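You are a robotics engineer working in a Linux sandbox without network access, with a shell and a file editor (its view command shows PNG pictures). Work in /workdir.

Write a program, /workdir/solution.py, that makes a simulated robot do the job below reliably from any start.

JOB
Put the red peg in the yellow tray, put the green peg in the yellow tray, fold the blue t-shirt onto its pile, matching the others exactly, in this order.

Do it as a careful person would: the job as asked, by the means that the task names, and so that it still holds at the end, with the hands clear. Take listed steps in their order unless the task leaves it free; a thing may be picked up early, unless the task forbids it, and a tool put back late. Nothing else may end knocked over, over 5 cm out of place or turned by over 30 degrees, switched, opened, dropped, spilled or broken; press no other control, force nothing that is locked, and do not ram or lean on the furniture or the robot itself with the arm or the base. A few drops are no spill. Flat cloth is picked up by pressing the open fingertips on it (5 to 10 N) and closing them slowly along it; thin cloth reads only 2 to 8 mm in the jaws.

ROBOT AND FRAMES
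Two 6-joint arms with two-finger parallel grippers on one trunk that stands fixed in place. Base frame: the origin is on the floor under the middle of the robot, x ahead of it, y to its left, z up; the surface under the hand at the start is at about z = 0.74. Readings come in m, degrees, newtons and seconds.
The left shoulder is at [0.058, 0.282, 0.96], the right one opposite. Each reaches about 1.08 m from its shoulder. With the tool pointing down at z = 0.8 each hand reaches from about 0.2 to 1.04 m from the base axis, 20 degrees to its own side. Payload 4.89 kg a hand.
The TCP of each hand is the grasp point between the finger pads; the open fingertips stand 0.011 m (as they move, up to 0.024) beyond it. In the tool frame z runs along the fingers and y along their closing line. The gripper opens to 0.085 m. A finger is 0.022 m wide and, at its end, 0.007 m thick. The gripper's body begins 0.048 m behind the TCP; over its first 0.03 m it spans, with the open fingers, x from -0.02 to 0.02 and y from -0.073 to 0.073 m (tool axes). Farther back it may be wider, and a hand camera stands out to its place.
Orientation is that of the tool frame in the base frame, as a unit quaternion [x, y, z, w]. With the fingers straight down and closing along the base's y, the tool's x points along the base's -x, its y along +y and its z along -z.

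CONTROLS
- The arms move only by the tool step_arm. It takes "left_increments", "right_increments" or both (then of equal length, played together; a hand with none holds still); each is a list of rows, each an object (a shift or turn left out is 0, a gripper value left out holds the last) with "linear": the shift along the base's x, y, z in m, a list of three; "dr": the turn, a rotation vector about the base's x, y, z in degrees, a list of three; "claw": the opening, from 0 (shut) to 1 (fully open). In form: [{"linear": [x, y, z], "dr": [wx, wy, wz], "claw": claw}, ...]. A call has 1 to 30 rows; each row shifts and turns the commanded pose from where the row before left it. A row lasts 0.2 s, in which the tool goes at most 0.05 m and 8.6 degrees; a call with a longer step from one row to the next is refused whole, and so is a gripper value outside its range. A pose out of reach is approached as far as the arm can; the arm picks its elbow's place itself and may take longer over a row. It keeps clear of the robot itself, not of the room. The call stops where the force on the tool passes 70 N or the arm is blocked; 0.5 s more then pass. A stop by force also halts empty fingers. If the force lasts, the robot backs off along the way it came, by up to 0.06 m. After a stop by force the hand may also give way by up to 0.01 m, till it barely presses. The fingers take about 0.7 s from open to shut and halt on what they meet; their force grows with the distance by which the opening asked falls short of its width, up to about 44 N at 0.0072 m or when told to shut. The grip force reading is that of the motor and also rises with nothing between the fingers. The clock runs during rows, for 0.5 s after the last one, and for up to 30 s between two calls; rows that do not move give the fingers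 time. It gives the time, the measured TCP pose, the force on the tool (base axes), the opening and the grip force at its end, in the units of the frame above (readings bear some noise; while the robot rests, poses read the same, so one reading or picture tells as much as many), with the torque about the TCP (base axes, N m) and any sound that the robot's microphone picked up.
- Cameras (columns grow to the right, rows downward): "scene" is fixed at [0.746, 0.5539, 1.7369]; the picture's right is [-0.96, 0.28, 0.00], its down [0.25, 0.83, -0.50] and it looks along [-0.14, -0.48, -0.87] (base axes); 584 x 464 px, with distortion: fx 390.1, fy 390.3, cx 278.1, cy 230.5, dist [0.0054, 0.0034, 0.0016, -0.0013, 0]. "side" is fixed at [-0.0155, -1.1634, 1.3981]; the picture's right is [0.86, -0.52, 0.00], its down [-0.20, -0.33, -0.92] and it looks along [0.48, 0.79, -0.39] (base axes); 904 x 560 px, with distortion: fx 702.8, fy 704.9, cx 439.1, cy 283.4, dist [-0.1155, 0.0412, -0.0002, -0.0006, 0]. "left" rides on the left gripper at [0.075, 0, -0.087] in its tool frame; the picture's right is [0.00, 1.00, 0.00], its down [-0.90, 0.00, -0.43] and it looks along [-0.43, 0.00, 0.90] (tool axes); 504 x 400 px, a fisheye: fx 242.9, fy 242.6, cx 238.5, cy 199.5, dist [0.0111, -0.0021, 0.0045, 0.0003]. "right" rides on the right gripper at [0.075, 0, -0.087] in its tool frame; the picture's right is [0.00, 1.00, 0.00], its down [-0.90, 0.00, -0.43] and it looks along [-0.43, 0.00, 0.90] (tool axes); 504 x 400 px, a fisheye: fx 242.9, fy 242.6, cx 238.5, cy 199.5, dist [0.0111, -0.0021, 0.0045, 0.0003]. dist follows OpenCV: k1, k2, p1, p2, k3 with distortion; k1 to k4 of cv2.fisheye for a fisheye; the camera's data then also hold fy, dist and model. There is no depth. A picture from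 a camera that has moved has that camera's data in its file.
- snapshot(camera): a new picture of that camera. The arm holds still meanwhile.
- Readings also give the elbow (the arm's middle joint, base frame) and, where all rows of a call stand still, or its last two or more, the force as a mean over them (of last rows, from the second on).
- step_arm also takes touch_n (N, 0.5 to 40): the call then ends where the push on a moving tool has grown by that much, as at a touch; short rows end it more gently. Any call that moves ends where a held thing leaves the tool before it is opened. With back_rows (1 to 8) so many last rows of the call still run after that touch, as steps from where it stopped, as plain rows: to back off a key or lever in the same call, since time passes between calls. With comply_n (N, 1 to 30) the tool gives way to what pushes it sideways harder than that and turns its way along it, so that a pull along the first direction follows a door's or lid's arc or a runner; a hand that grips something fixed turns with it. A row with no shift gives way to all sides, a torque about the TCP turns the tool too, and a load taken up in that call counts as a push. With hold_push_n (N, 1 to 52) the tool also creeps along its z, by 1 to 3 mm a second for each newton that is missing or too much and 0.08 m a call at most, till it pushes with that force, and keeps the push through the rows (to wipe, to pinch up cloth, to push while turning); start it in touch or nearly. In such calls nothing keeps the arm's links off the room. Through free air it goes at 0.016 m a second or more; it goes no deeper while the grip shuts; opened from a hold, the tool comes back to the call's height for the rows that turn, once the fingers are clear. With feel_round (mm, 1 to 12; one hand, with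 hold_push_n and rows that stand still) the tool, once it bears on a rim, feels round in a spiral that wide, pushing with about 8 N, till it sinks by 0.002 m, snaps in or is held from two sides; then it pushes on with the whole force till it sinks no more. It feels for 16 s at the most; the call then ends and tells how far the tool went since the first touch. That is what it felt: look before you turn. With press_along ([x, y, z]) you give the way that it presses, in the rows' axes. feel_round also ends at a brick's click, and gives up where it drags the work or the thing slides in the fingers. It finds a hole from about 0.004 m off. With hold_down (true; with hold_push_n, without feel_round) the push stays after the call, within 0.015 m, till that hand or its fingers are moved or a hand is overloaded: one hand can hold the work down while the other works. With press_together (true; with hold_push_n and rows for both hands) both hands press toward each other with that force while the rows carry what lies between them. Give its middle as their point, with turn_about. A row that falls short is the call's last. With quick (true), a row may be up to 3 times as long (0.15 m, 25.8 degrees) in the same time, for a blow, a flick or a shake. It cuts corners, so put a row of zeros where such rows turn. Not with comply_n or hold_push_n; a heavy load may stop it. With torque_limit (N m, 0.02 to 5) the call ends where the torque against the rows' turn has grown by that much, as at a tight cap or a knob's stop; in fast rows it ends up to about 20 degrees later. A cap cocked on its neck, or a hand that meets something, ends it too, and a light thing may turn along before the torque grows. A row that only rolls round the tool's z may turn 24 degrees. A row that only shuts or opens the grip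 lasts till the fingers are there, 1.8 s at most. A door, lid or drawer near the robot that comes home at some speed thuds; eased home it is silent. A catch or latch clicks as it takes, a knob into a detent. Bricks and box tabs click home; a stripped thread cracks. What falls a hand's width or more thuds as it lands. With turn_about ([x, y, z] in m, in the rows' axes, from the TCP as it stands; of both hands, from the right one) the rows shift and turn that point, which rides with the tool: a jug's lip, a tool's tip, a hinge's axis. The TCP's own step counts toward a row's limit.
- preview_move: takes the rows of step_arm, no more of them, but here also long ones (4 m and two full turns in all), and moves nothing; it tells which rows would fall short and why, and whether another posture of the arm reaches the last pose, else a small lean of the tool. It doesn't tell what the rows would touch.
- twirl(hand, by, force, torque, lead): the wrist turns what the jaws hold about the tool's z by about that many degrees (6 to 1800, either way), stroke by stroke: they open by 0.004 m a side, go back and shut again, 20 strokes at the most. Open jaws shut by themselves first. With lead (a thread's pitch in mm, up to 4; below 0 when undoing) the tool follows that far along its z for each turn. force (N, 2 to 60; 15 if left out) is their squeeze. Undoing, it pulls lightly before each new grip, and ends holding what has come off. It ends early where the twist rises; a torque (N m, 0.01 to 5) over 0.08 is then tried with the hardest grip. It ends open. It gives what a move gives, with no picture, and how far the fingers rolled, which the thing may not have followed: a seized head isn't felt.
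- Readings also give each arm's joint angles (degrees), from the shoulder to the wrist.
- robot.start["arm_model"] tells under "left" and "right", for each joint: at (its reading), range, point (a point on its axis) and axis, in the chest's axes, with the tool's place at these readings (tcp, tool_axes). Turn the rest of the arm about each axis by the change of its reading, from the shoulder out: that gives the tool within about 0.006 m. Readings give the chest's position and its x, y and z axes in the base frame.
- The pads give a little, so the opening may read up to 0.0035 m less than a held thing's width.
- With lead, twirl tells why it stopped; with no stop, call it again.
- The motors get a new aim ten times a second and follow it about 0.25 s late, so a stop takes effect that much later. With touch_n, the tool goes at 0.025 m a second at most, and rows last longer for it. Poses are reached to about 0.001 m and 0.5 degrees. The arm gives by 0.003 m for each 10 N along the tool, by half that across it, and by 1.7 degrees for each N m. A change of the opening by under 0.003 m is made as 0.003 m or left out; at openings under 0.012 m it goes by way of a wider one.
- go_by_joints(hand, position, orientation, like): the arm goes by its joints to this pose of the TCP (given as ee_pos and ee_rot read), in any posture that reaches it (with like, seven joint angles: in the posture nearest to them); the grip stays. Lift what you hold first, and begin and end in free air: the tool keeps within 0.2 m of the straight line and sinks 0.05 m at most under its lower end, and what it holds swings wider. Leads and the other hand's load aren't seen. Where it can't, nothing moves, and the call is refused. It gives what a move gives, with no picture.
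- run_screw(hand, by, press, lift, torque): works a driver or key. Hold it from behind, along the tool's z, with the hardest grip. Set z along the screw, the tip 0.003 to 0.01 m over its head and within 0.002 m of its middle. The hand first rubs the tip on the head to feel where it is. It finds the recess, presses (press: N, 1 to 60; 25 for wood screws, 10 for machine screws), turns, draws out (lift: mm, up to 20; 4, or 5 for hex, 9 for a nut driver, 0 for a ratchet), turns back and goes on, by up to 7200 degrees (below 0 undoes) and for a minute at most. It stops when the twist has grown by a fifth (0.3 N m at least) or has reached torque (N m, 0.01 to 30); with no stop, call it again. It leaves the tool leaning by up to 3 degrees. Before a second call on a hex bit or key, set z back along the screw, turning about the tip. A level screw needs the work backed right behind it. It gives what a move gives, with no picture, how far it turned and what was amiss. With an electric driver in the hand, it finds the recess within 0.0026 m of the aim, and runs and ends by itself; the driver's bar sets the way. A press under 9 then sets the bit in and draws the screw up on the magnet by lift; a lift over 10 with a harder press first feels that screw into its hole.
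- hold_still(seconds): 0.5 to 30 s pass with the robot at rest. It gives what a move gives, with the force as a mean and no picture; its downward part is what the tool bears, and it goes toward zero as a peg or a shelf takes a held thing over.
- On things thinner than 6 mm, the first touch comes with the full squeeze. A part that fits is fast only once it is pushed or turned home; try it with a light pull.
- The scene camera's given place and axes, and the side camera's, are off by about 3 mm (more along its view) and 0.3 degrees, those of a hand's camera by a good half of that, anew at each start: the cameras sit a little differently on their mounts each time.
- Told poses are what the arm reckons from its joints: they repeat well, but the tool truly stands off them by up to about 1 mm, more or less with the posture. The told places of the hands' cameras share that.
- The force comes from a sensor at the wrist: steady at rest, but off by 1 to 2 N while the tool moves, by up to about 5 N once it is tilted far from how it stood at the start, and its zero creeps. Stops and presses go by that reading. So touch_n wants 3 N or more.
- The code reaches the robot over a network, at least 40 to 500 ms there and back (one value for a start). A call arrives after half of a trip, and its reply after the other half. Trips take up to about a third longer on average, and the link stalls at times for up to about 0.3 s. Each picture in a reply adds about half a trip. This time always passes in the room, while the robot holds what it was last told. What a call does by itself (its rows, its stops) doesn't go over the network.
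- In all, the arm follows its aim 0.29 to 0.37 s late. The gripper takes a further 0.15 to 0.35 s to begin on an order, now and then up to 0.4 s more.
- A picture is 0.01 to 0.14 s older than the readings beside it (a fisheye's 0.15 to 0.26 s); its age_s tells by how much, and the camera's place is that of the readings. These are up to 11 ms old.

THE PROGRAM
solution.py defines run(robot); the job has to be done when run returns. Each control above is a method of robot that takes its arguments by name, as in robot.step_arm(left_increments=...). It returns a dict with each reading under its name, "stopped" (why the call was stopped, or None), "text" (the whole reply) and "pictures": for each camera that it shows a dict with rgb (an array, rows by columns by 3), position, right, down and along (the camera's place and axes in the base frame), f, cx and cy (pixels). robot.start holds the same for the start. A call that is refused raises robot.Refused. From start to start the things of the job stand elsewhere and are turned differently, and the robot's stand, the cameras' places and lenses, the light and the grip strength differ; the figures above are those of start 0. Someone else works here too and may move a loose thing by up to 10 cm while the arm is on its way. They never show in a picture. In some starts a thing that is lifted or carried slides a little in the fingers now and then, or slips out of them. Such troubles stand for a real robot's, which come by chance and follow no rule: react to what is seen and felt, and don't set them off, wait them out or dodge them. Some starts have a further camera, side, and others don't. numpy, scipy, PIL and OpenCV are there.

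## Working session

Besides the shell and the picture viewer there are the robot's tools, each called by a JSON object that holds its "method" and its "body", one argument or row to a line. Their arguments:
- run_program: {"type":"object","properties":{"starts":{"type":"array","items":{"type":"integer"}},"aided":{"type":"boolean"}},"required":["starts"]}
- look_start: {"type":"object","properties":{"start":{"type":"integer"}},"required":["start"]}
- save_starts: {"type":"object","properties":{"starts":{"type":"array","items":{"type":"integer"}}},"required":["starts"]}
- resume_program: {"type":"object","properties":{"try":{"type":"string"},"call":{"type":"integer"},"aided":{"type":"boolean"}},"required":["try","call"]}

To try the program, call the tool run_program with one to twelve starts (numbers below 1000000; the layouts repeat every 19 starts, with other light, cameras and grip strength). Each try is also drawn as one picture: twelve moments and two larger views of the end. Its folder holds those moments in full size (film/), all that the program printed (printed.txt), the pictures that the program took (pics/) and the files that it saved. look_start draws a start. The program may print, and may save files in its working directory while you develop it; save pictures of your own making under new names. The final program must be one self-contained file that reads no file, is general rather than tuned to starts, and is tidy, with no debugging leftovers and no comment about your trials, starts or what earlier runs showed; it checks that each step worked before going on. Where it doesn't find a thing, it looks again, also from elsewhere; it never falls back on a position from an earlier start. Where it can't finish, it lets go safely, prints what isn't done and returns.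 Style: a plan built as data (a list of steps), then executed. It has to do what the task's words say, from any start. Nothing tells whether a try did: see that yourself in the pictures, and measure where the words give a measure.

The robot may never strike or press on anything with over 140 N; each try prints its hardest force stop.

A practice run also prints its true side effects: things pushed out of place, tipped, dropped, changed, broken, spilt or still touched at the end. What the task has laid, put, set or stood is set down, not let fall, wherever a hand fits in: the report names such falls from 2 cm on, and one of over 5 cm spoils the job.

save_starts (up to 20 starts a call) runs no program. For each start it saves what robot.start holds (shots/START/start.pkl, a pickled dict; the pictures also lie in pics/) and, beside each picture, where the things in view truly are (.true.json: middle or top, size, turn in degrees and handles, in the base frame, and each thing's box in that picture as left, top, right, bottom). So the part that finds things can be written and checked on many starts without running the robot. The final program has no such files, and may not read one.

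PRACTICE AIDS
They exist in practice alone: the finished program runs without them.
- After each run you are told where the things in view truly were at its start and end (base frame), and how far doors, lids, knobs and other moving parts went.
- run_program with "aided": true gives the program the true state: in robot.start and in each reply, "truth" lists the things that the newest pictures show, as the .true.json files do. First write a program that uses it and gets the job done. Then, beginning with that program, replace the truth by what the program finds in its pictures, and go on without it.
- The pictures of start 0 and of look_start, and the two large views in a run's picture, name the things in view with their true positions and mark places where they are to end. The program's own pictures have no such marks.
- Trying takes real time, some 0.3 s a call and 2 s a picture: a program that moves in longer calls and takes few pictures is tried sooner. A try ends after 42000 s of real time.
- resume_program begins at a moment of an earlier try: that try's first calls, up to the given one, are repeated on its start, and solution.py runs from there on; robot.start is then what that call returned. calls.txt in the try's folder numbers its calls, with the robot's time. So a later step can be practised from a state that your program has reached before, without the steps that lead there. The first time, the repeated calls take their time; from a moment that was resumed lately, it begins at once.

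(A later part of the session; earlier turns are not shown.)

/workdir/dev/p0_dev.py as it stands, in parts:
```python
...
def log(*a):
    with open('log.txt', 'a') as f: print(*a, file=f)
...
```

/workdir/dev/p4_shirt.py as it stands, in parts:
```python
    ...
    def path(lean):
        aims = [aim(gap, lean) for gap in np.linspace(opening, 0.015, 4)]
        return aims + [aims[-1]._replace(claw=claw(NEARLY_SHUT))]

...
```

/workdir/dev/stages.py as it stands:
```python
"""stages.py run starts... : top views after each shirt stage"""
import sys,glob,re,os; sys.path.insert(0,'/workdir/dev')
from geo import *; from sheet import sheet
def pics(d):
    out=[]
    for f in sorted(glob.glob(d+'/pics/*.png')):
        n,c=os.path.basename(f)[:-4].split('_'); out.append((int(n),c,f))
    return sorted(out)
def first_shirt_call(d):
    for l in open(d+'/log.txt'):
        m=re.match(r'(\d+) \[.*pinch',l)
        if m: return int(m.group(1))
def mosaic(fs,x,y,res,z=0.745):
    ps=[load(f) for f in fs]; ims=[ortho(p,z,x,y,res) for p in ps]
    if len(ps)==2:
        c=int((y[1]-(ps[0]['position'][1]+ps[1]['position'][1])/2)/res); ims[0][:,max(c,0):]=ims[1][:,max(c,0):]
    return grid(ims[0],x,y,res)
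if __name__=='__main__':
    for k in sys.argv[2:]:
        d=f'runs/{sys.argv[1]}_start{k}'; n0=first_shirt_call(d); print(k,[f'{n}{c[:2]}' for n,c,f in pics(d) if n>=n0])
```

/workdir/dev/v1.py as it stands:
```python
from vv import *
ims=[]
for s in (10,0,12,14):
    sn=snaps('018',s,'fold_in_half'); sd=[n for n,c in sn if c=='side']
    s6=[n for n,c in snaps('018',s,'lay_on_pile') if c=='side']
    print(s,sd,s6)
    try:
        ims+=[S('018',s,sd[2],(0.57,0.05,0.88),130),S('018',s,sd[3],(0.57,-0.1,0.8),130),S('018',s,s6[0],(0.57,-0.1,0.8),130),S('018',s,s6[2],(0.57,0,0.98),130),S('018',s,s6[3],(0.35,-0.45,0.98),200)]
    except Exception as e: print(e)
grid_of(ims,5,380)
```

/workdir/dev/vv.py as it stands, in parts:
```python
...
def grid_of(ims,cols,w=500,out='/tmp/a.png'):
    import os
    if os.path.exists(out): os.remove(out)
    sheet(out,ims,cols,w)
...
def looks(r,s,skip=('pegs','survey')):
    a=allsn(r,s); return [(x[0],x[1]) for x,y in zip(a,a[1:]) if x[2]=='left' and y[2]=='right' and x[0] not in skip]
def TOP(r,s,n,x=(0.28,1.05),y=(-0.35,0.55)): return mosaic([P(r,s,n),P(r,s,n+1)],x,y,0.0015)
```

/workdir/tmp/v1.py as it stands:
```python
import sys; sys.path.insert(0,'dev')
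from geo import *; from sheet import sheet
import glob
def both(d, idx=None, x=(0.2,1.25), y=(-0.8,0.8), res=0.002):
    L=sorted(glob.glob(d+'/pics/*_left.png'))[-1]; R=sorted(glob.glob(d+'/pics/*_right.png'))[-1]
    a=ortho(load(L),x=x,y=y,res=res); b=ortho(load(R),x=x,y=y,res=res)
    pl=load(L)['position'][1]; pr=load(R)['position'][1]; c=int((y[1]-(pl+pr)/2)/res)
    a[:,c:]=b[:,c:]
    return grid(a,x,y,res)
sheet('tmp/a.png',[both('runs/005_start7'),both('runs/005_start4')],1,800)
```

```bash
cd /workdir/dev; cat > /tmp/v.py <<'E'
from vv import *
L=looks('031',16); print(L)
sel=[l for l in L]
ims=[TOP('031',16,n) for st,n in L if st in('check_flat','check_first_fold')][:6]
grid_of(ims,3,600)
E
cp /tmp/v.py /tmp/v1.py; PYTHONPATH=. python3 /tmp/v1.py; grep '     T ' ../runs/031_start16/log.txt | cut -c1-260 | sed -n 1,40p
```

```text
     T [[0.647, -0.13, 0.767], [0.607, -0.012, 0.75], [0.671, -0.214, 0.771], [0.643, 0.215, 0.741]] [0.779, -0.145, 0.742] 0.44 0.796 [[0.633, 0.224, 0.741], [0.454, 0.096, 0.751], [0.52, -0.335, 0.771], [0.74, -0.352, 0.75]] 
     T [[0.647, -0.13, 0.767], [0.607, -0.012, 0.75], [0.671, -0.214, 0.771], [0.643, 0.215, 0.741]] [0.779, -0.145, 0.742] 0.44 0.796 [[0.633, 0.224, 0.742], [0.454, 0.096, 0.751], [0.52, -0.335, 0.771], [0.74, -0.352, 0.751]] 
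     T [[0.65, -0.129, 0.767], [0.609, -0.011, 0.75], [0.674, -0.214, 0.771], [0.661, 0.199, 0.741]] [0.774, -0.151, 0.742] 0.42 0.796 [[0.644, 0.22, 0.742], [0.456, 0.098, 0.752], [0.523, -0.336, 0.771], [0.747, -0.334, 0.746]] 
     T [[0.65, -0.129, 0.767], [0.609, -0.011, 0.75], [0.674, -0.214, 0.771], [0.662, 0.199, 0.741]] [0.774, -0.151, 0.742] 0.42 0.796 [[0.644, 0.22, 0.742], [0.456, 0.098, 0.752], [0.523, -0.336, 0.771], [0.748, -0.333, 0.747]] 
     T [[0.548, 0.177, 0.744], [0.595, -0.226, 0.741], [0.931, -0.137, 0.853], [0.879, 0.161, 0.897]] [0.943, -0.027, 1.005] 0.49 1.083 [[0.874, 0.198, 0.865], [0.536, 0.173, 0.744], [0.542, -0.205, 0.742], [0.915, -0.202, 0.807]] 
     T [[0.548, 0.177, 0.744], [0.595, -0.226, 0.742], [0.984, -0.142, 0.785], [0.941, 0.177, 0.832]] [1.009, -0.02, 0.94] 0.56 1.018 [[0.919, 0.208, 0.798], [0.536, 0.173, 0.744], [0.543, -0.205, 0.742], [0.957, -0.195, 0.744]] 
     T [[0.548, 0.177, 0.744], [0.595, -0.226, 0.742], [0.992, -0.148, 0.756], [0.947, 0.174, 0.832]] [1.016, 0.132, 0.776] 0.6 0.989 [[1.022, 0.171, 0.845], [0.536, 0.173, 0.744], [0.554, -0.214, 0.742], [1.046, -0.126, 0.751]] 
     T [[0.548, 0.177, 0.744], [0.595, -0.226, 0.742], [0.992, -0.148, 0.756], [0.947, 0.173, 0.832]] [1.016, 0.132, 0.777] 0.6 0.989 [[1.022, 0.171, 0.846], [0.536, 0.173, 0.744], [0.554, -0.214, 0.742], [1.046, -0.126, 0.751]] 
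     T [[0.548, 0.177, 0.744], [0.595, -0.226, 0.742], [0.992, -0.148, 0.756], [0.946, 0.173, 0.832]] [1.016, 0.132, 0.777] 0.6 0.989 [[1.022, 0.171, 0.846], [0.536, 0.173, 0.744], [0.554, -0.214, 0.742], [1.046, -0.126, 0.751]] 
     T [[0.545, 0.175, 0.741], [0.595, -0.226, 0.742], [0.992, -0.148, 0.756], [0.946, 0.173, 0.832]] [1.016, 0.132, 0.777] 0.6 0.99 [[1.022, 0.171, 0.846], [0.534, 0.173, 0.741], [0.554, -0.214, 0.742], [1.046, -0.126, 0.751]] 
     T [[0.549, 0.15, 0.741], [0.595, -0.226, 0.742], [0.992, -0.148, 0.756], [0.946, 0.172, 0.832]] [1.016, 0.132, 0.777] 0.6 0.99 [[1.022, 0.171, 0.846], [0.526, 0.15, 0.751], [0.571, -0.227, 0.746], [1.046, -0.126, 0.751]] 
     T [[1.016, -0.222, 1.293], [1.067, -0.269, 0.901], [1.03, 0.238, 0.764], [0.986, 0.294, 1.174]] [1.002, 0.386, 1.096] 0.13 1.324 [[1.03, 0.402, 1.17], [0.985, 0.401, 1.028], [0.992, -0.249, 1.288], [1.076, -0.268, 0.912]] 
     T [[1.016, -0.244, 1.293], [1.042, -0.277, 0.9], [1.034, 0.217, 0.772], [0.988, 0.275, 1.185]] [1.004, 0.375, 1.097] 0.11 1.326 [[1.033, 0.391, 1.171], [0.991, 0.388, 1.03], [0.987, -0.262, 1.299], [1.047, -0.278, 0.913]] 
     T [[0.41, -0.246, 0.741], [0.787, -0.275, 0.742], [0.943, 0.242, 0.747], [0.489, 0.272, 0.751]] [0.604, 0.387, 0.742] 0.88 0.77 [[0.39, 0.372, 0.754], [0.387, -0.257, 0.739], [0.795, -0.281, 0.752], [0.952, 0.234, 0.747]] 
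     T [[0.397, -0.226, 0.715], [0.779, -0.277, 0.742], [0.942, 0.242, 0.747], [0.492, 0.27, 0.744]] [0.605, 0.387, 0.742] 0.86 0.763 [[0.393, 0.365, 0.757], [0.387, -0.25, 0.723], [0.786, -0.283, 0.752], [0.951, 0.234, 0.746]] 
     T [[0.397, -0.226, 0.715], [0.778, -0.277, 0.742], [0.942, 0.242, 0.747], [0.492, 0.27, 0.744]] [0.605, 0.387, 0.742] 0.86 0.761 [[0.393, 0.365, 0.757], [0.387, -0.25, 0.723], [0.785, -0.282, 0.752], [0.951, 0.234, 0.746]] 
     T [[0.398, -0.227, 0.727], [0.772, -0.275, 0.742], [0.933, 0.259, 0.748], [0.494, 0.27, 0.741]] [0.621, 0.388, 0.742] 0.86 0.762 [[0.402, 0.366, 0.757], [0.387, -0.252, 0.727], [0.777, -0.278, 0.754], [0.943, 0.252, 0.747]] 
     T [[0.398, -0.227, 0.727], [0.772, -0.275, 0.742], [0.933, 0.26, 0.748], [0.494, 0.27, 0.741]] [0.621, 0.388, 0.742] 0.86 0.762 [[0.402, 0.366, 0.757], [0.388, -0.252, 0.727], [0.777, -0.278, 0.754], [0.942, 0.252, 0.747]] 
     T [[1.015, -0.168, 0.88], [0.983, -0.236, 1.175], [1.026, 0.293, 1.094], [0.954, 0.284, 0.772]] [0.988, 0.415, 1.121] 0.14 1.272 [[0.985, 0.435, 1.188], [0.977, 0.439, 1.193], [0.973, -0.264, 1.253], [0.981, -0.262, 1.242]] 
     T [[0.8, -0.187, 0.742], [0.509, -0.236, 0.744], [0.593, 0.276, 0.773], [0.893, 0.274, 0.741]] [0.554, 0.418, 0.742] 0.77 0.774 [[0.426, 0.415, 0.754], [0.424, -0.265, 0.751], [0.871, -0.143, 0.745], [0.893, 0.274, 0.741]] 
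     T [[0.797, -0.185, 0.742], [0.507, -0.23, 0.744], [0.596, 0.279, 0.77], [0.893, 0.274, 0.741]] [0.554, 0.418, 0.742] 0.78 0.774 [[0.893, 0.274, 0.741], [0.42, 0.412, 0.754], [0.417, -0.252, 0.742], [0.868, -0.141, 0.745]] 
     T [[0.798, -0.184, 0.742], [0.507, -0.23, 0.744], [0.596, 0.279, 0.77], [0.893, 0.274, 0.741]] [0.554, 0.418, 0.742] 0.78 0.774 [[0.893, 0.274, 0.741], [0.42, 0.412, 0.754], [0.417, -0.252, 0.742], [0.867, -0.144, 0.741]] 
     T [[0.807, -0.177, 0.742], [0.514, -0.225, 0.744], [0.607, 0.28, 0.768], [0.879, 0.288, 0.741]] [0.568, 0.418, 0.742] 0.76 0.774 [[0.434, 0.413, 0.755], [0.424, -0.25, 0.742], [0.843, -0.156, 0.748], [0.897, 0.269, 0.742]] 
     T [[0.807, -0.177, 0.742], [0.514, -0.225, 0.744], [0.608, 0.28, 0.768], [0.879, 0.288, 0.741]] [0.569, 0.418, 0.742] 0.76 0.774 [[0.434, 0.413, 0.755], [0.424, -0.25, 0.742], [0.843, -0.156, 0.748], [0.897, 0.27, 0.742]] 
     T [[0.999, -0.223, 1.259], [0.984, -0.176, 0.963], [0.992, 0.242, 0.765], [1.036, 0.327, 1.192]] [1.014, 0.402, 1.103] 0.14 1.32 [[1.016, 0.43, 1.178], [1.016, 0.43, 1.178], [0.998, -0.228, 1.301], [1.014, -0.215, 1.3]] 
     T [[1.008, -0.268, 1.265], [1.002, -0.212, 0.964], [0.966, 0.199, 0.776], [1.028, 0.291, 1.2]] [0.987, 0.379, 1.102] 0.14 1.323 [[0.993, 0.414, 1.172], [0.993, 0.414, 1.172], [0.998, -0.282, 1.301], [1.013, -0.27, 1.3]] 
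     T [[0.432, -0.264, 0.743], [0.729, -0.212, 0.742], [0.904, 0.206, 0.747], [0.514, 0.296, 0.75]] [0.582, 0.387, 0.742] 0.77 0.783 [[0.873, 0.24, 0.742], [0.39, 0.383, 0.746], [0.394, -0.276, 0.746], [0.822, -0.198, 0.742]] 
     T [[0.424, -0.248, 0.745], [0.727, -0.212, 0.742], [0.903, 0.207, 0.747], [0.515, 0.294, 0.75]] [0.582, 0.387, 0.742] 0.78 0.782 [[0.872, 0.24, 0.742], [0.382, 0.377, 0.746], [0.393, -0.252, 0.715], [0.82, -0.198, 0.742]] 
     T [[0.424, -0.248, 0.745], [0.727, -0.212, 0.742], [0.902, 0.208, 0.747], [0.515, 0.294, 0.75]] [0.582, 0.387, 0.742] 0.78 0.782 [[0.826, 0.286, 0.742], [0.382, 0.376, 0.746], [0.393, -0.252, 0.715], [0.82, -0.198, 0.742]] 
     T [[0.438, -0.249, 0.745], [0.743, -0.209, 0.742], [0.895, 0.222, 0.744], [0.524, 0.291, 0.75]] [0.595, 0.381, 0.742] 0.77 0.781 [[0.397, 0.376, 0.755], [0.39, -0.254, 0.703], [0.806, -0.2, 0.743], [0.895, 0.222, 0.744]] 
     T [[0.438, -0.249, 0.745], [0.743, -0.209, 0.742], [0.895, 0.222, 0.743], [0.524, 0.29, 0.75]] [0.595, 0.381, 0.742] 0.77 0.781 [[0.397, 0.376, 0.755], [0.39, -0.254, 0.703], [0.806, -0.199, 0.744], [0.895, 0.222, 0.743]] 
     T [[0.996, -0.201, 0.958], [0.998, -0.221, 1.261], [1.043, 0.321, 1.19], [0.953, 0.229, 0.771]] [1.018, 0.387, 1.1] 0.16 1.319 [[1.017, 0.418, 1.174], [0.998, 0.402, 1.171], [0.989, -0.228, 1.313], [1.021, -0.225, 1.289]] 
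     T [[1.006, -0.234, 0.959], [1.006, -0.269, 1.261], [1.033, 0.288, 1.193], [0.944, 0.181, 0.785]] [1.0, 0.37, 1.095] 0.16 1.323 [[0.988, 0.393, 1.162], [0.982, 0.399, 1.169], [0.989, -0.282, 1.314], [1.025, -0.276, 1.311]] 
     T [[0.73, -0.253, 0.742], [0.437, -0.267, 0.745], [0.52, 0.288, 0.754], [0.877, 0.168, 0.741]] [0.597, 0.377, 0.742] 0.78 0.773 [[0.788, 0.297, 0.752], [0.397, 0.374, 0.757], [0.391, -0.277, 0.751], [0.809, -0.23, 0.743]] 
     T [[0.73, -0.253, 0.742], [0.435, -0.261, 0.744], [0.522, 0.282, 0.752], [0.875, 0.168, 0.741]] [0.594, 0.376, 0.742] 0.78 0.773 [[0.804, 0.278, 0.753], [0.385, 0.355, 0.754], [0.38, -0.268, 0.692], [0.809, -0.231, 0.743]] 
     T [[0.73, -0.253, 0.742], [0.435, -0.261, 0.744], [0.522, 0.282, 0.752], [0.875, 0.168, 0.741]] [0.594, 0.376, 0.742] 0.78 0.773 [[0.804, 0.278, 0.753], [0.385, 0.355, 0.754], [0.381, -0.268, 0.692], [0.809, -0.231, 0.743]] 
     T [[0.73, -0.253, 0.742], [0.435, -0.261, 0.744], [0.522, 0.282, 0.752], [0.875, 0.168, 0.741]] [0.594, 0.376, 0.742] 0.78 0.773 [[0.797, 0.288, 0.748], [0.385, 0.355, 0.754], [0.381, -0.268, 0.692], [0.814, -0.226, 0.742]] 
     T [[0.742, -0.25, 0.742], [0.443, -0.258, 0.744], [0.532, 0.281, 0.752], [0.868, 0.18, 0.741]] [0.607, 0.372, 0.743] 0.77 0.771 [[0.398, 0.36, 0.758], [0.373, -0.267, 0.704], [0.789, -0.236, 0.741], [0.784, 0.304, 0.747]] 
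     T [[0.742, -0.25, 0.742], [0.443, -0.258, 0.744], [0.532, 0.281, 0.752], [0.868, 0.18, 0.741]] [0.607, 0.372, 0.743] 0.77 0.771 [[0.398, 0.36, 0.758], [0.373, -0.267, 0.704], [0.788, -0.236, 0.741], [0.784, 0.304, 0.747]] 
     T [[1.001, -0.225, 1.26], [0.999, -0.193, 0.975], [0.977, 0.246, 0.778], [1.038, 0.322, 1.183]] [0.998, 0.403, 1.117] 0.15 1.321 [[1.005, 0.427, 1.192], [0.995, 0.419, 1.178], [0.995, -0.227, 1.307], [1.016, -0.223, 1.3]] Traceback (most recent call last):
  File "/tmp/v1.py", line 1, in <module>
    from vv import *
  File "/workdir/dev/vv.py", line 2, in <module>
    from stages import *
  File "/workdir/dev/stages.py", line 3, in <module>
    from geo import *; from sheet import sheet
    ^^^^^^^^^^^^^^^^^
  File "/workdir/dev/geo.py", line 1, in <module>
    import numpy as np, cv2, json, pickle
ModuleNotFoundError: No module named 'cv2'
```

View /tmp/a.png

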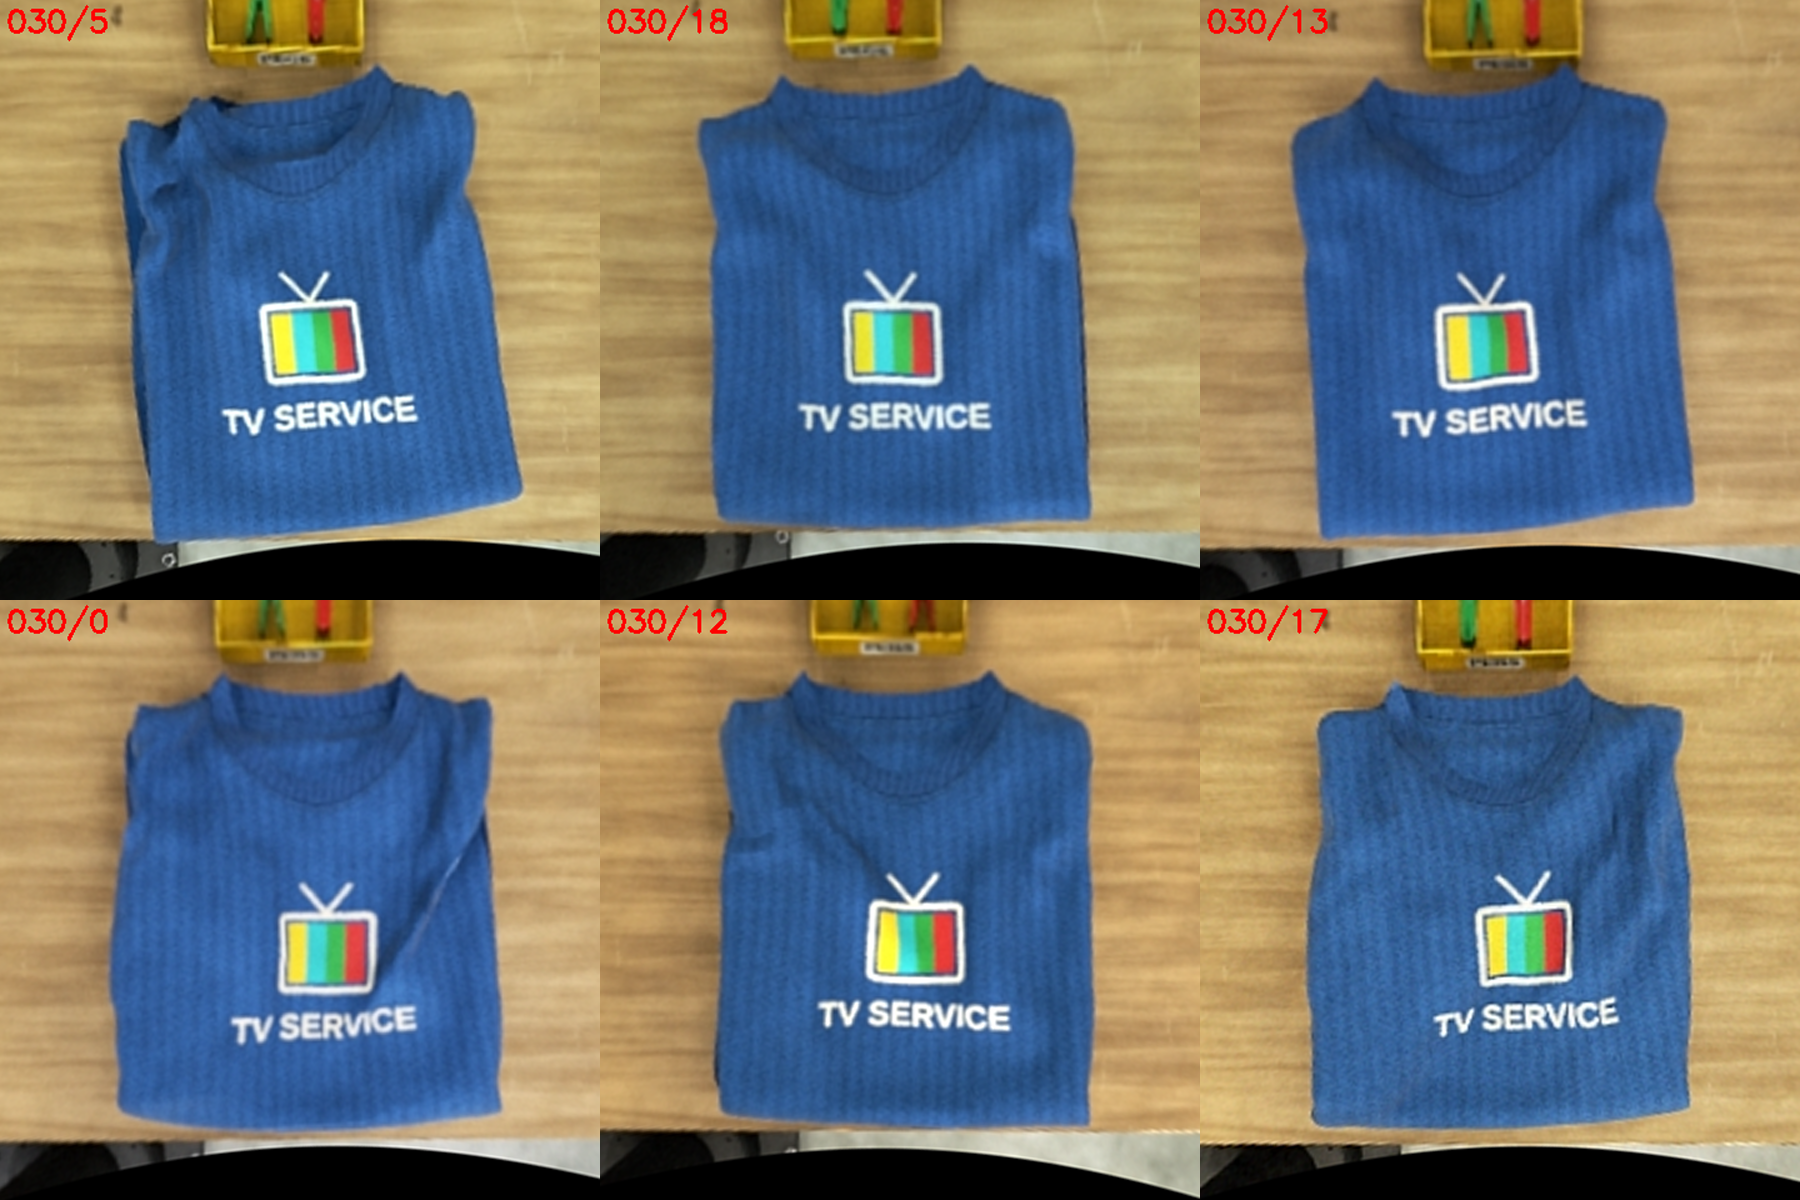

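```bash
cd /workdir/dev; sed -i '1i import sys; sys.path.insert(0,"/workdir/dev")' /tmp/v1.py; python3 /tmp/v1.py
```

```text
[('spread_shirt', 68), ('check_flat', 94), ('check_first_fold', 107), ('spread_shirt', 110), ('check_flat', 124), ('spread_shirt', 127), ('check_flat', 140), ('spread_shirt', 143), ('check_flat', 156), ('spread_shirt', 160), ('check_flat', 171)]
```

View /tmp/a.png

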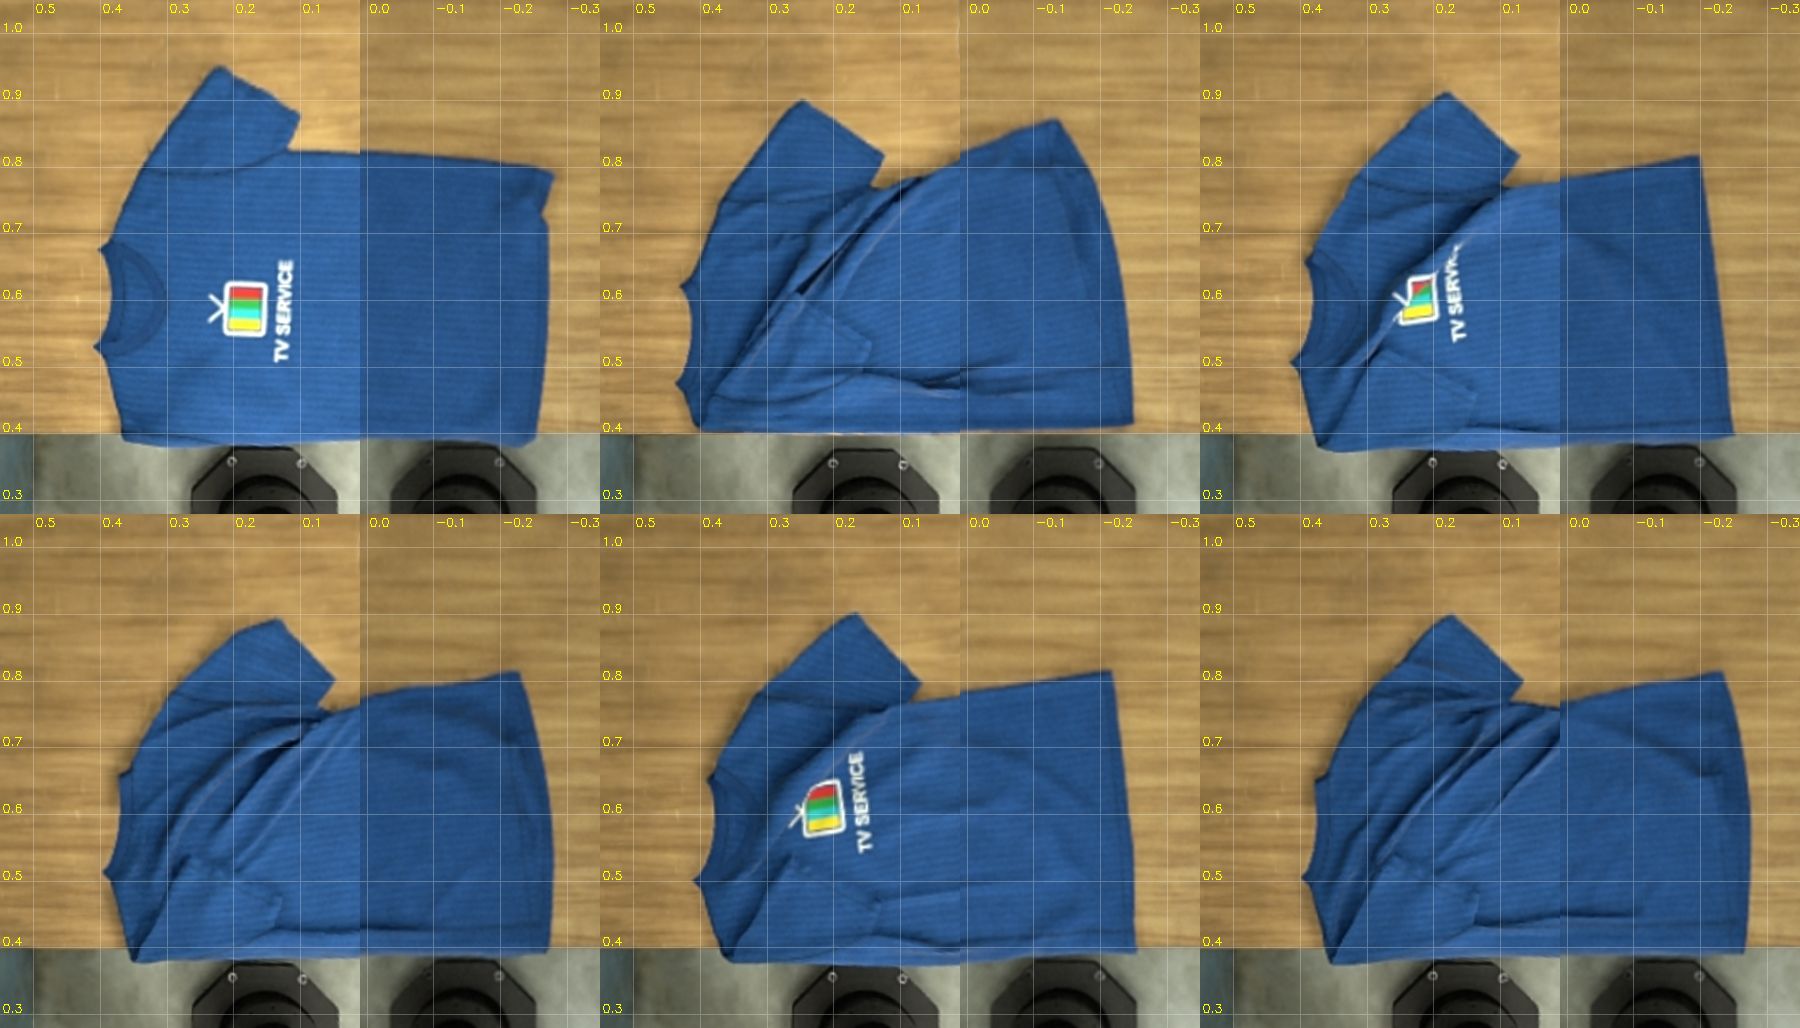

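```bash
cd /workdir; cat > /tmp/w.py <<'E'
import glob,re
for d in sorted(glob.glob('runs/0[123]*_start*')):
    try: L=open(d+'/log.txt').read().splitlines()
    except: continue
    out=[];st=None
    for i,l in enumerate(L):
        if l.startswith('STAGE'): st=l.split()[1]
        m=re.match(r'\d+ \[(.*?)\].*\| l .* F (\[.*?\]) w ([\d.]+) ff ([\d.]+) \| r .* F (\[.*?\]) w ([\d.]+) ff ([\d.]+)',l)
        if m and st=='fold_first_side' and (m.group(1).startswith('take_cloth') or m.group(1).startswith('carry<hang')):
            out.append(f"{'T' if m.group(1)[0]=='t' else 'h'}{float(m.group(3))*1000:.1f}/{float(m.group(6))*1000:.1f}({float(m.group(7)):.0f})")
        if 'one side' in l: out.append(re.sub(r'\s+',' ',l[l.find('fold'):]))
    if out: print(d[5:],' '.join(out))
E
python3 /tmp/w.py
```

```text
010_start0 fold 88.1 [ 0.006 -0.11 ] sleeve [-0.14 -0.165] corner [-0.616 -0.067] 0.255
010_start1 fold 89.2 [ 0.004 -0.12 ] sleeve [-0.155 -0.143] corner [-0.621 -0.067] 0.252
010_start12 fold 90.1 [ 0.003 -0.124] sleeve [-0.147 -0.173] corner [-0.624 -0.075] 0.26
010_start3 fold 89.3 [ 0.004 -0.117] sleeve [-0.147 -0.17 ] corner [-0.635 -0.065] 0.257
010_start4 fold 89.5 [ 0.003 -0.118] sleeve [-0.148 -0.164] corner [-0.619 -0.069] 0.252
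010_start7 fold 91.6 [ 0.003 -0.117] sleeve [-0.151 -0.166] corner [-0.631 -0.06 ] 0.255
011_start0 fold 90.0 [ 0.001 -0.112] sleeve [-0.157 -0.161] corner [-0.634 -0.048] 0.25
011_start1 fold 90.0 [ 0.004 -0.127] sleeve [-0.154 -0.153] corner [-0.628 -0.078] 0.26
011_start13 fold 86.6 [ 0.009 -0.111] sleeve [-0.135 -0.165] corner [-0.612 -0.074] 0.259
011_start14 fold 90.0 [ 0.002 -0.125] sleeve [-0.189 -0.109] corner [-0.636 -0.062] 0.254
011_start4 fold 89.4 [ 0.006 -0.125] sleeve [-0.147 -0.176] corner [-0.618 -0.079] 0.262
011_start5 fold 88.4 [ 0.006 -0.116] sleeve [-0.137 -0.17 ] corner [-0.619 -0.083] 0.262
012_start0 fold 90.0 [ 0.005 -0.124] sleeve [-0.145 -0.173] corner [-0.622 -0.085] 0.264
012_start1 fold 89.1 [ 0.006 -0.118] sleeve [-0.145 -0.169] corner [-0.617 -0.08 ] 0.262
012_start13 fold 88.0 [ 0.008 -0.116] sleeve [-0.135 -0.174] corner [-0.622 -0.077] 0.263
012_start14 fold 88.7 [ 0.005 -0.113] sleeve [-0.243 -0.161] corner [-0.549 -0.145] 0.264
012_start4 fold 89.6 [ 0.006 -0.121] sleeve [-0.143 -0.176] corner [-0.619 -0.076] 0.26
012_start5 fold 90.0 [ 0.004 -0.119] sleeve [-0.145 -0.167] corner [-0.601 -0.096] 0.26
013_start10 fold 88.8 [ 0.005 -0.121] sleeve [-0.145 -0.177] corner [-0.626 -0.069] 0.261
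013_start11 fold 87.7 [ 0.01 -0.101] sleeve [-0.129 -0.154] corner [-0.606 -0.065] 0.254
013_start14 fold 89.2 [ 0.008 -0.123] sleeve [-0.142 -0.175] corner [-0.619 -0.083] 0.264
013_start8 fold 90.0 [ 0.003 -0.121] sleeve [-0.149 -0.173] corner [-0.627 -0.071] 0.26
013_start9 fold 89.4 [ 0.005 -0.122] sleeve [-0.146 -0.177] corner [-0.626 -0.067] 0.262
015_start0 fold 88.7 [ 0.004 -0.112] sleeve [-0.145 -0.165] corner [-0.62 -0.083] 0.26
015_start1 fold 91.9 [-0.001 -0.132] sleeve [-0.156 -0.167] corner [-0.619 -0.076] 0.254
015_start10 fold 89.5 [ 0.006 -0.113] sleeve [-0.252 -0.156] corner [-0.529 -0.14 ] 0.258
015_start16 fold 89.0 [ 0.002 -0.114] sleeve [-0.154 -0.166] corner [-0.63 -0.047] 0.248
015_start17 fold 88.7 [ 0.007 -0.116] sleeve [-0.138 -0.171] corner [-0.618 -0.075] 0.261
015_start4 fold 89.2 [ 0.007 -0.12 ] sleeve [-0.139 -0.176] corner [-0.616 -0.078] 0.261
016_start0 fold 90.0 [-0. -0.141] sleeve [-0.16 -0.195] corner [-0.635 -0.073] 0.264
016_start1 fold 90.0 [-0. -0.14] sleeve [-0.161 -0.195] corner [-0.634 -0.073] 0.264
016_start16 fold 86.1 [-0.001 -0.141] sleeve [-0.163 -0.196] corner [-0.636 -0.073] 0.263
016_start17 fold 86.1 [-0. -0.141] sleeve [-0.162 -0.196] corner [-0.635 -0.073] 0.263
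016_start4 fold 93.9 [ 0. -0.139] sleeve [-0.161 -0.194] corner [-0.632 -0.074] 0.263
016_start9 fold 90.0 [-0. -0.14] sleeve [-0.161 -0.195] corner [-0.634 -0.073] 0.264
017_start0 fold 89.6 [ 0.002 -0.124] sleeve [-0.153 -0.176] corner [-0.628 -0.074] 0.261
017_start1 fold 88.1 [ 0.008 -0.099] sleeve [-0.139 -0.149] corner [-0.606 -0.073] 0.254
017_start16 fold 89.0 [ 0.007 -0.099] sleeve [-0.136 -0.156] corner [-0.612 -0.055] 0.244
017_start17 fold 90.0 [ 0.004 -0.126] sleeve [-0.249 -0.163] corner [-0.544 -0.148] 0.262
017_start4 fold 89.1 [ 0.007 -0.129] sleeve [-0.143 -0.182] corner [-0.614 -0.083] 0.265
017_start9 fold 89.0 [ 0.003 -0.123] sleeve [-0.15 -0.179] corner [-0.634 -0.063] 0.26
018_start0 T4.4/4.0(10) T4.4/4.0(44) h4.0/3.6(43) h4.0/3.6(44) fold 90.0 [-0.001 -0.135] sleeve [-0.167 -0.174] corner [-0.634 -0.063] 0.264 edge [0.001, -0.002, 0.001, 0.001, 0.001]
018_start10 T7.6/6.9(4) T4.1/3.6(29) h4.1/3.6(29) h4.1/3.6(29) fold 88.9 [-0.002 -0.142] sleeve [-0.169 -0.174] corner [-0.626 -0.069] 0.262 edge [0.002, 0.0, 0.0, 0.004, -0.004]
018_start12 T4.3/4.0(10) T3.6/4.0(11) h3.6/4.0(10) h3.6/4.0(10) fold 90.5 [-0.005 -0.144] sleeve [-0.176 -0.178] corner [-0.641 -0.073] 0.267 edge [-0.001, 0.0, 0.001, 0.0, 0.001]
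018_start14 T6.0/7.3(18) T4.0/7.3(18) h3.5/6.0(16) h3.5/6.0(16) fold 90.0 [ 0.002 -0.139] sleeve [-0.158 -0.177] corner [-0.629 -0.066] 0.269 edge [0.006, 0.003, 0.001, 0.003, 0.001]
018_start17 T3.5/3.5(45) h3.5/3.5(44) h3.5/3.1(45) fold 88.9 [ 0.001 -0.133] sleeve [-0.157 -0.178] corner [-0.63 -0.072] 0.264 edge [0.004, 0.002, -0.001, 0.001, 0.001]
018_start9 T6.7/6.7(4) T3.9/3.9(21) h3.6/3.9(21) h3.9/3.9(21) fold 89.4 [-0.004 -0.141] sleeve [-0.173 -0.185] corner [-0.639 -0.061] 0.263 edge [0.004, 0.0, 0.001, 0.0, 0.001]
020_start20 T4.8/5.1(8) T3.6/3.9(32) h3.6/3.9(32) h3.6/3.9(31) fold 90.0 [-0.004 -0.136] sleeve [-0.167 -0.176] corner [-0.63 -0.07] 0.262 edge [0.001, 0.001, 0.001, 0.001, 0.001]
020_start21 T3.6/4.9(14) h3.2/4.0(23) h3.2/4.0(23) fold 89.7 [ 0.002 -0.136] sleeve [-0.156 -0.177] corner [-0.624 -0.076] 0.266 edge [0.006, 0.001, 0.0, 0.004, 0.003]
020_start23 T7.5/4.1(12) T4.3/4.1(12) T5.2/4.1(12) h4.9/4.1(11) h5.2/4.1(12) fold 92.6 [-0.002 -0.142] sleeve [-0.172 -0.179] corner [-0.631 -0.088] 0.268 edge [0.0, 0.0, 0.001, -0.002, 0.002]
020_start25 T3.5/4.0(22) h3.5/3.5(22) h3.5/3.5(22) fold 90.5 [ 0.001 -0.146] sleeve [-0.161 -0.183] corner [-0.627 -0.079] 0.269 edge [0.0, 0.001, 0.0, 0.001, 0.0]
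020_start32 T3.1/3.1(31) h3.1/3.1(31) h3.1/3.1(31) fold 90.0 [-0.001 -0.137] sleeve [-0.165 -0.177] corner [-0.638 -0.055] 0.261 edge [0.003, 0.001, 0.0, 0.003, 0.001]
020_start37 T4.1/4.1(12) h3.6/4.1(12) h3.6/4.1(12) fold 90.0 [ 0.002 -0.135] sleeve [-0.156 -0.18 ] corner [-0.629 -0.071] 0.266 edge [0.003, 0.001, 0.001, 0.001, 0.001]
022_start1 T3.2/3.2(45) h3.2/3.2(44) h3.2/3.2(44) fold 90.5 [-0.007 -0.139] sleeve [-0.179 -0.17 ] corner [-0.638 -0.06 ] 0.258 T4.0/3.6(45) T3.2/3.6(45) h2.8/3.2(45) h2.8/3.2(45) fold 91.2 [-0.006 -0.154] sleeve [-0.181 -0.177] corner [-0.642 -0.077] 0.266
022_start11 T5.9/3.2(10) T4.0/3.2(11) T3.2/3.2(10) h3.2/2.9(9) h3.2/2.9(10) fold 90.0 [-0. -0.134] sleeve [-0.262 -0.168] corner [-0.544 -0.15 ] 0.266
022_start12 T4.0/5.0(4) T3.6/3.6(26) h3.6/3.2(26) h3.2/3.2(26) fold 90.0 [-0.001 -0.138] sleeve [-0.162 -0.178] corner [-0.635 -0.076] 0.266 T4.7/4.0(10) T3.6/4.0(10) h3.2/4.0(10) h3.2/4.0(10) fold 90.0 [-0.004 -0.145] sleeve [-0.18 -0.171] corner [-0.634 -0.073] 0.263
022_start4 T4.4/3.2(38) T3.2/3.2(37) h3.2/3.2(38) h3.2/3.2(38) fold 90.3 [-0.001 -0.146] sleeve [-0.16 -0.183] corner [-0.626 -0.078] 0.266
022_start7 T8.4/4.4(8) T3.6/3.6(33) h3.6/3.6(32) h3.6/3.2(33) fold 89.6 [-0.009 -0.145] sleeve [-0.172 -0.164] corner [-0.635 -0.085] 0.26
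023_start22 T4.1/4.3(8) T3.6/3.6(22) h3.1/3.6(22) h3.1/3.6(22) fold 90.0 [ 0.004 -0.13 ] sleeve [-0.154 -0.177] corner [-0.628 -0.068] 0.265
023_start27 T3.5/3.2(38) T3.2/3.2(39) h3.2/3.2(39) h3.2/3.2(39) fold 89.6 [ 0. -0.137] sleeve [-0.162 -0.178] corner [-0.628 -0.073] 0.264
023_start33 T4.4/3.7(15) T3.3/3.3(43) h3.3/3.3(43) h3.3/3.3(43) fold 90.4 [-0.003 -0.132] sleeve [-0.166 -0.171] corner [-0.627 -0.069] 0.257
023_start39 T4.0/5.2(4) T3.2/3.2(44) h3.2/3.2(44) h3.2/3.2(44) fold 90.9 [-0.001 -0.141] sleeve [-0.163 -0.178] corner [-0.634 -0.08 ] 0.268
023_start40 T4.4/3.6(30) T3.6/3.6(29) h3.2/3.2(30) h3.2/3.2(30) fold 88.7 [-0. -0.145] sleeve [-0.163 -0.186] corner [-0.64 -0.078] 0.273
023_start53 T4.3/3.6(21) T4.0/3.6(21) h3.6/3.6(21) h3.6/3.6(21) fold 89.7 [ 0.002 -0.135] sleeve [-0.158 -0.177] corner [-0.632 -0.069] 0.266
027_start24 T4.4/4.8(7) T3.2/4.0(32) h3.2/3.6(32) h3.2/3.6(32) fold 90.0 [-0.007 -0.149] sleeve [-0.169 -0.183] corner [-0.64 -0.076] 0.265
027_start26 T4.7/3.6(25) h4.4/3.6(26) h4.0/3.6(26) fold 89.0 [ 0.001 -0.135] sleeve [-0.161 -0.174] corner [-0.628 -0.077] 0.265
027_start28 T3.2/4.0(28) h3.2/4.0(28) h3.2/3.5(28) fold 90.0 [-0.002 -0.141] sleeve [-0.171 -0.175] corner [-0.63 -0.068] 0.262
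027_start29 T3.5/4.5(16) T3.2/4.5(16) h3.2/3.8(16) h3.2/3.8(16) fold 90.0 [-0.002 -0.138] sleeve [-0.167 -0.178] corner [-0.627 -0.068] 0.263
027_start30 T5.8/4.5(8) T3.2/3.5(32) h3.2/3.2(32) h3.2/3.2(31) fold 90.4 [-0.001 -0.139] sleeve [-0.165 -0.179] corner [-0.628 -0.075] 0.264
027_start35 T6.5/3.6(36) T4.0/3.6(36) h4.0/3.6(37) h4.0/3.6(37) fold 90.9 [-0.004 -0.15 ] sleeve [-0.175 -0.184] corner [-0.638 -0.068] 0.266
030_start0 T5.2/4.0(27) T3.2/4.0(26) h3.2/3.6(44) h3.2/3.6(44) fold 90.4 [ 0. -0.137] sleeve [-0.163 -0.161] corner [-0.624 -0.08 ] 0.261
030_start12 T4.0/3.6(28) T3.6/3.6(28) h3.2/3.6(28) h3.2/3.6(28) fold 89.7 [-0.001 -0.14 ] sleeve [-0.163 -0.181] corner [-0.632 -0.075] 0.267 T5.0/6.8(3) T3.6/3.6(28) h3.6/3.2(28) h3.6/3.2(28) fold 91.1 [-0.001 -0.14 ] sleeve [-0.163 -0.173] corner [-0.628 -0.072] 0.264
030_start13 T7.5/3.5(26) T3.5/3.5(27) h3.2/3.2(26) h3.2/3.2(26) fold 89.7 [ 0.002 -0.14 ] sleeve [-0.156 -0.183] corner [-0.621 -0.073] 0.266
030_start17 T4.3/3.5(45) T3.1/3.5(44) h3.1/3.1(45) h3.1/3.1(45) fold 89.4 [-0.004 -0.137] sleeve [-0.173 -0.178] corner [-0.636 -0.069] 0.262 T3.9/4.7(5) T3.1/3.5(45) h3.1/3.1(45) h3.1/3.1(45) fold 89.4 [-0.003 -0.144] sleeve [-0.183 -0.16 ] corner [-0.623 -0.081] 0.257
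030_start18 T3.7/4.1(9) T3.7/3.7(26) h3.3/3.7(26) h3.3/3.7(26) fold 89.4 [ 0.002 -0.132] sleeve [-0.152 -0.174] corner [-0.63 -0.068] 0.263
030_start5 T4.8/3.5(22) T3.5/3.5(22) h3.2/3.5(22) h3.2/3.5(22) fold 89.7 [ 0. -0.137] sleeve [-0.16 -0.18] corner [-0.626 -0.076] 0.266
031_start14 T3.5/4.7(13) T3.5/4.5(20) h3.5/4.0(20) h3.2/4.0(21) fold 89.6 [ 0.001 -0.135] sleeve [-0.162 -0.18 ] corner [-0.637 -0.067] 0.267
031_start16 T5.2/3.6(8) T3.9/2.3(42) h3.6/2.1(43) h3.6/2.1(43) fold 91.1 [-0.011 -0.147] sleeve [-0.277 -0.17 ] corner [-0.554 -0.15 ] 0.264
031_start2 T4.8/4.0(20) T3.6/4.0(20) h3.6/3.6(20) h3.6/3.6(20) fold 90.3 [-0. -0.146] sleeve [-0.16 -0.185] corner [-0.636 -0.075] 0.269
031_start4 T4.0/4.4(5) T3.2/3.2(38) h3.2/3.2(38) h3.2/3.2(38) fold 90.0 [-0.001 -0.143] sleeve [-0.167 -0.187] corner [-0.632 -0.075] 0.267
031_start6 T3.3/4.0(26) h3.3/3.6(26) h3.3/3.6(26) fold 89.6 [-0.003 -0.14 ] sleeve [-0.173 -0.182] corner [-0.635 -0.068] 0.263
031_start8 T4.1/4.4(41) T3.1/4.4(41) h3.1/4.1(41) h3.1/4.1(41) fold 90.5 [-0.003 -0.14 ] sleeve [-0.172 -0.177] corner [-0.629 -0.06 ] 0.261
```

```bash
cd /workdir; ls runs/031_start16/film; ls runs/031_start16/pics | grep -v json | tr '\n' ' '; cat dev/sheet.py; cat dev/stages.py
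```

```text
00_0s.png
01_22s.png
02_42s.png
03_63s.png
04_82s.png
05_101s.png
06_121s.png
07_145s.png
08_174s.png
09_205s.png
10_245s.png
11_286s.png
000_left.png 000_right.png 000_scene.png 000_side.png 002_left.png 003_right.png 005_left.png 006_right.png 009_right.png 017_right.png 023_left.png 024_right.png 027_left.png 028_right.png 030_left.png 042_left.png 043_right.png 045_left.png 046_right.png 049_right.png 057_right.png 065_left.png 066_right.png 068_left.png 069_right.png 082_right.png 094_left.png 095_right.png 107_left.png 108_right.png 110_left.png 111_right.png 124_left.png 125_right.png 127_left.png 128_right.png 140_left.png 141_right.png 143_left.png 144_right.png 156_left.png 157_right.png 160_left.png 161_right.png 171_left.png 172_right.png """sheet.py out cols width file... : contact sheet"""
import sys, cv2, numpy as np
def sheet(out, ims, cols, w, labels=None):
    t=[]
    h=int(w*ims[0].shape[0]/ims[0].shape[1])
    for i,im in enumerate(ims):
        k=min(w/im.shape[1],h/im.shape[0]); r=cv2.resize(im,None,fx=k,fy=k,interpolation=cv2.INTER_AREA if k<1 else cv2.INTER_CUBIC)[:h,:w]
        c=np.zeros((h,w,3),'u1'); c[:r.shape[0],:r.shape[1]]=r
        if labels: cv2.putText(c,labels[i],(3,h-5),0,0.45,(0,0,0),3); cv2.putText(c,labels[i],(3,h-5),0,0.45,(0,255,255),1)
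        t.append(c)
    while len(t)%cols: t.append(t[0]*0)
    cv2.imwrite(out,np.vstack([np.hstack(t[i:i+cols]) for i in range(0,len(t),cols)]))
if __name__=='__main__':
    f=sys.argv[4:]; sheet(sys.argv[1],[cv2.imread(x) for x in f],int(sys.argv[2]),int(sys.argv[3]),[x.replace('runs/','').replace('/pics','').replace('start','s').replace('.png','') for x in f])
"""stages.py run starts... : top views after each shirt stage"""
import sys,glob,re,os; sys.path.insert(0,'/workdir/dev')
from geo import *; from sheet import sheet
def pics(d):
    out=[]
    for f in sorted(glob.glob(d+'/pics/*.png')):
        n,c=os.path.basename(f)[:-4].split('_'); out.append((int(n),c,f))
    return sorted(out)
def first_shirt_call(d):
    for l in open(d+'/log.txt'):
        m=re.match(r'(\d+) \[.*pinch',l)
        if m: return int(m.group(1))
def mosaic(fs,x,y,res,z=0.745):
    ps=[load(f) for f in fs]; ims=[ortho(p,z,x,y,res) for p in ps]
    if len(ps)==2:
        c=int((y[1]-(ps[0]['position'][1]+ps[1]['position'][1])/2)/res); ims[0][:,max(c,0):]=ims[1][:,max(c,0):]
    return grid(ims[0],x,y,res)
if __name__=='__main__':
    for k in sys.argv[2:]:
        d=f'runs/{sys.argv[1]}_start{k}'; n0=first_shirt_call(d); print(k,[f'{n}{c[:2]}' for n,c,f in pics(d) if n>=n0])
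```

```bash
cd /workdir/dev; cat > /tmp/v1.py <<'E'
import sys; sys.path.insert(0,"/workdir/dev")
from vv import *
ims=[]
for r,s in (('012',14),('015',10),('017',17),('022',11),('031',16),('031',4)):
    L=looks(r,s); print(r,s,L[:6])
E
python3 /tmp/v1.py; python3 sheet.py /tmp/b.png 2 900 ../runs/031_start16/film/{07,08,09,10}_*.png
```

```text
012 14 [(None, 2), (None, 5), (None, 9), (None, 12), (None, 28), (None, 31)]
015 10 [(None, 2), (None, 5), (None, 21), (None, 41), (None, 44), (None, 64)]
017 17 [(None, 2), (None, 6), (None, 26), (None, 30), (None, 46), (None, 67)]
022 11 [('spread_shirt', 81), ('check_flat', 108), ('check_first_fold', 123), ('spread_shirt', 127), ('check_flat', 142), ('spread_shirt', 146)]
031 16 [('spread_shirt', 68), ('check_flat', 94), ('check_first_fold', 107), ('spread_shirt', 110), ('check_flat', 124), ('spread_shirt', 127)]
031 4 [('spread_shirt', 81), ('check_flat', 107), ('check_first_fold', 120), ('check_second_fold', 132), ('check_half_fold', 143), ('lay_on_pile', 146)]
```

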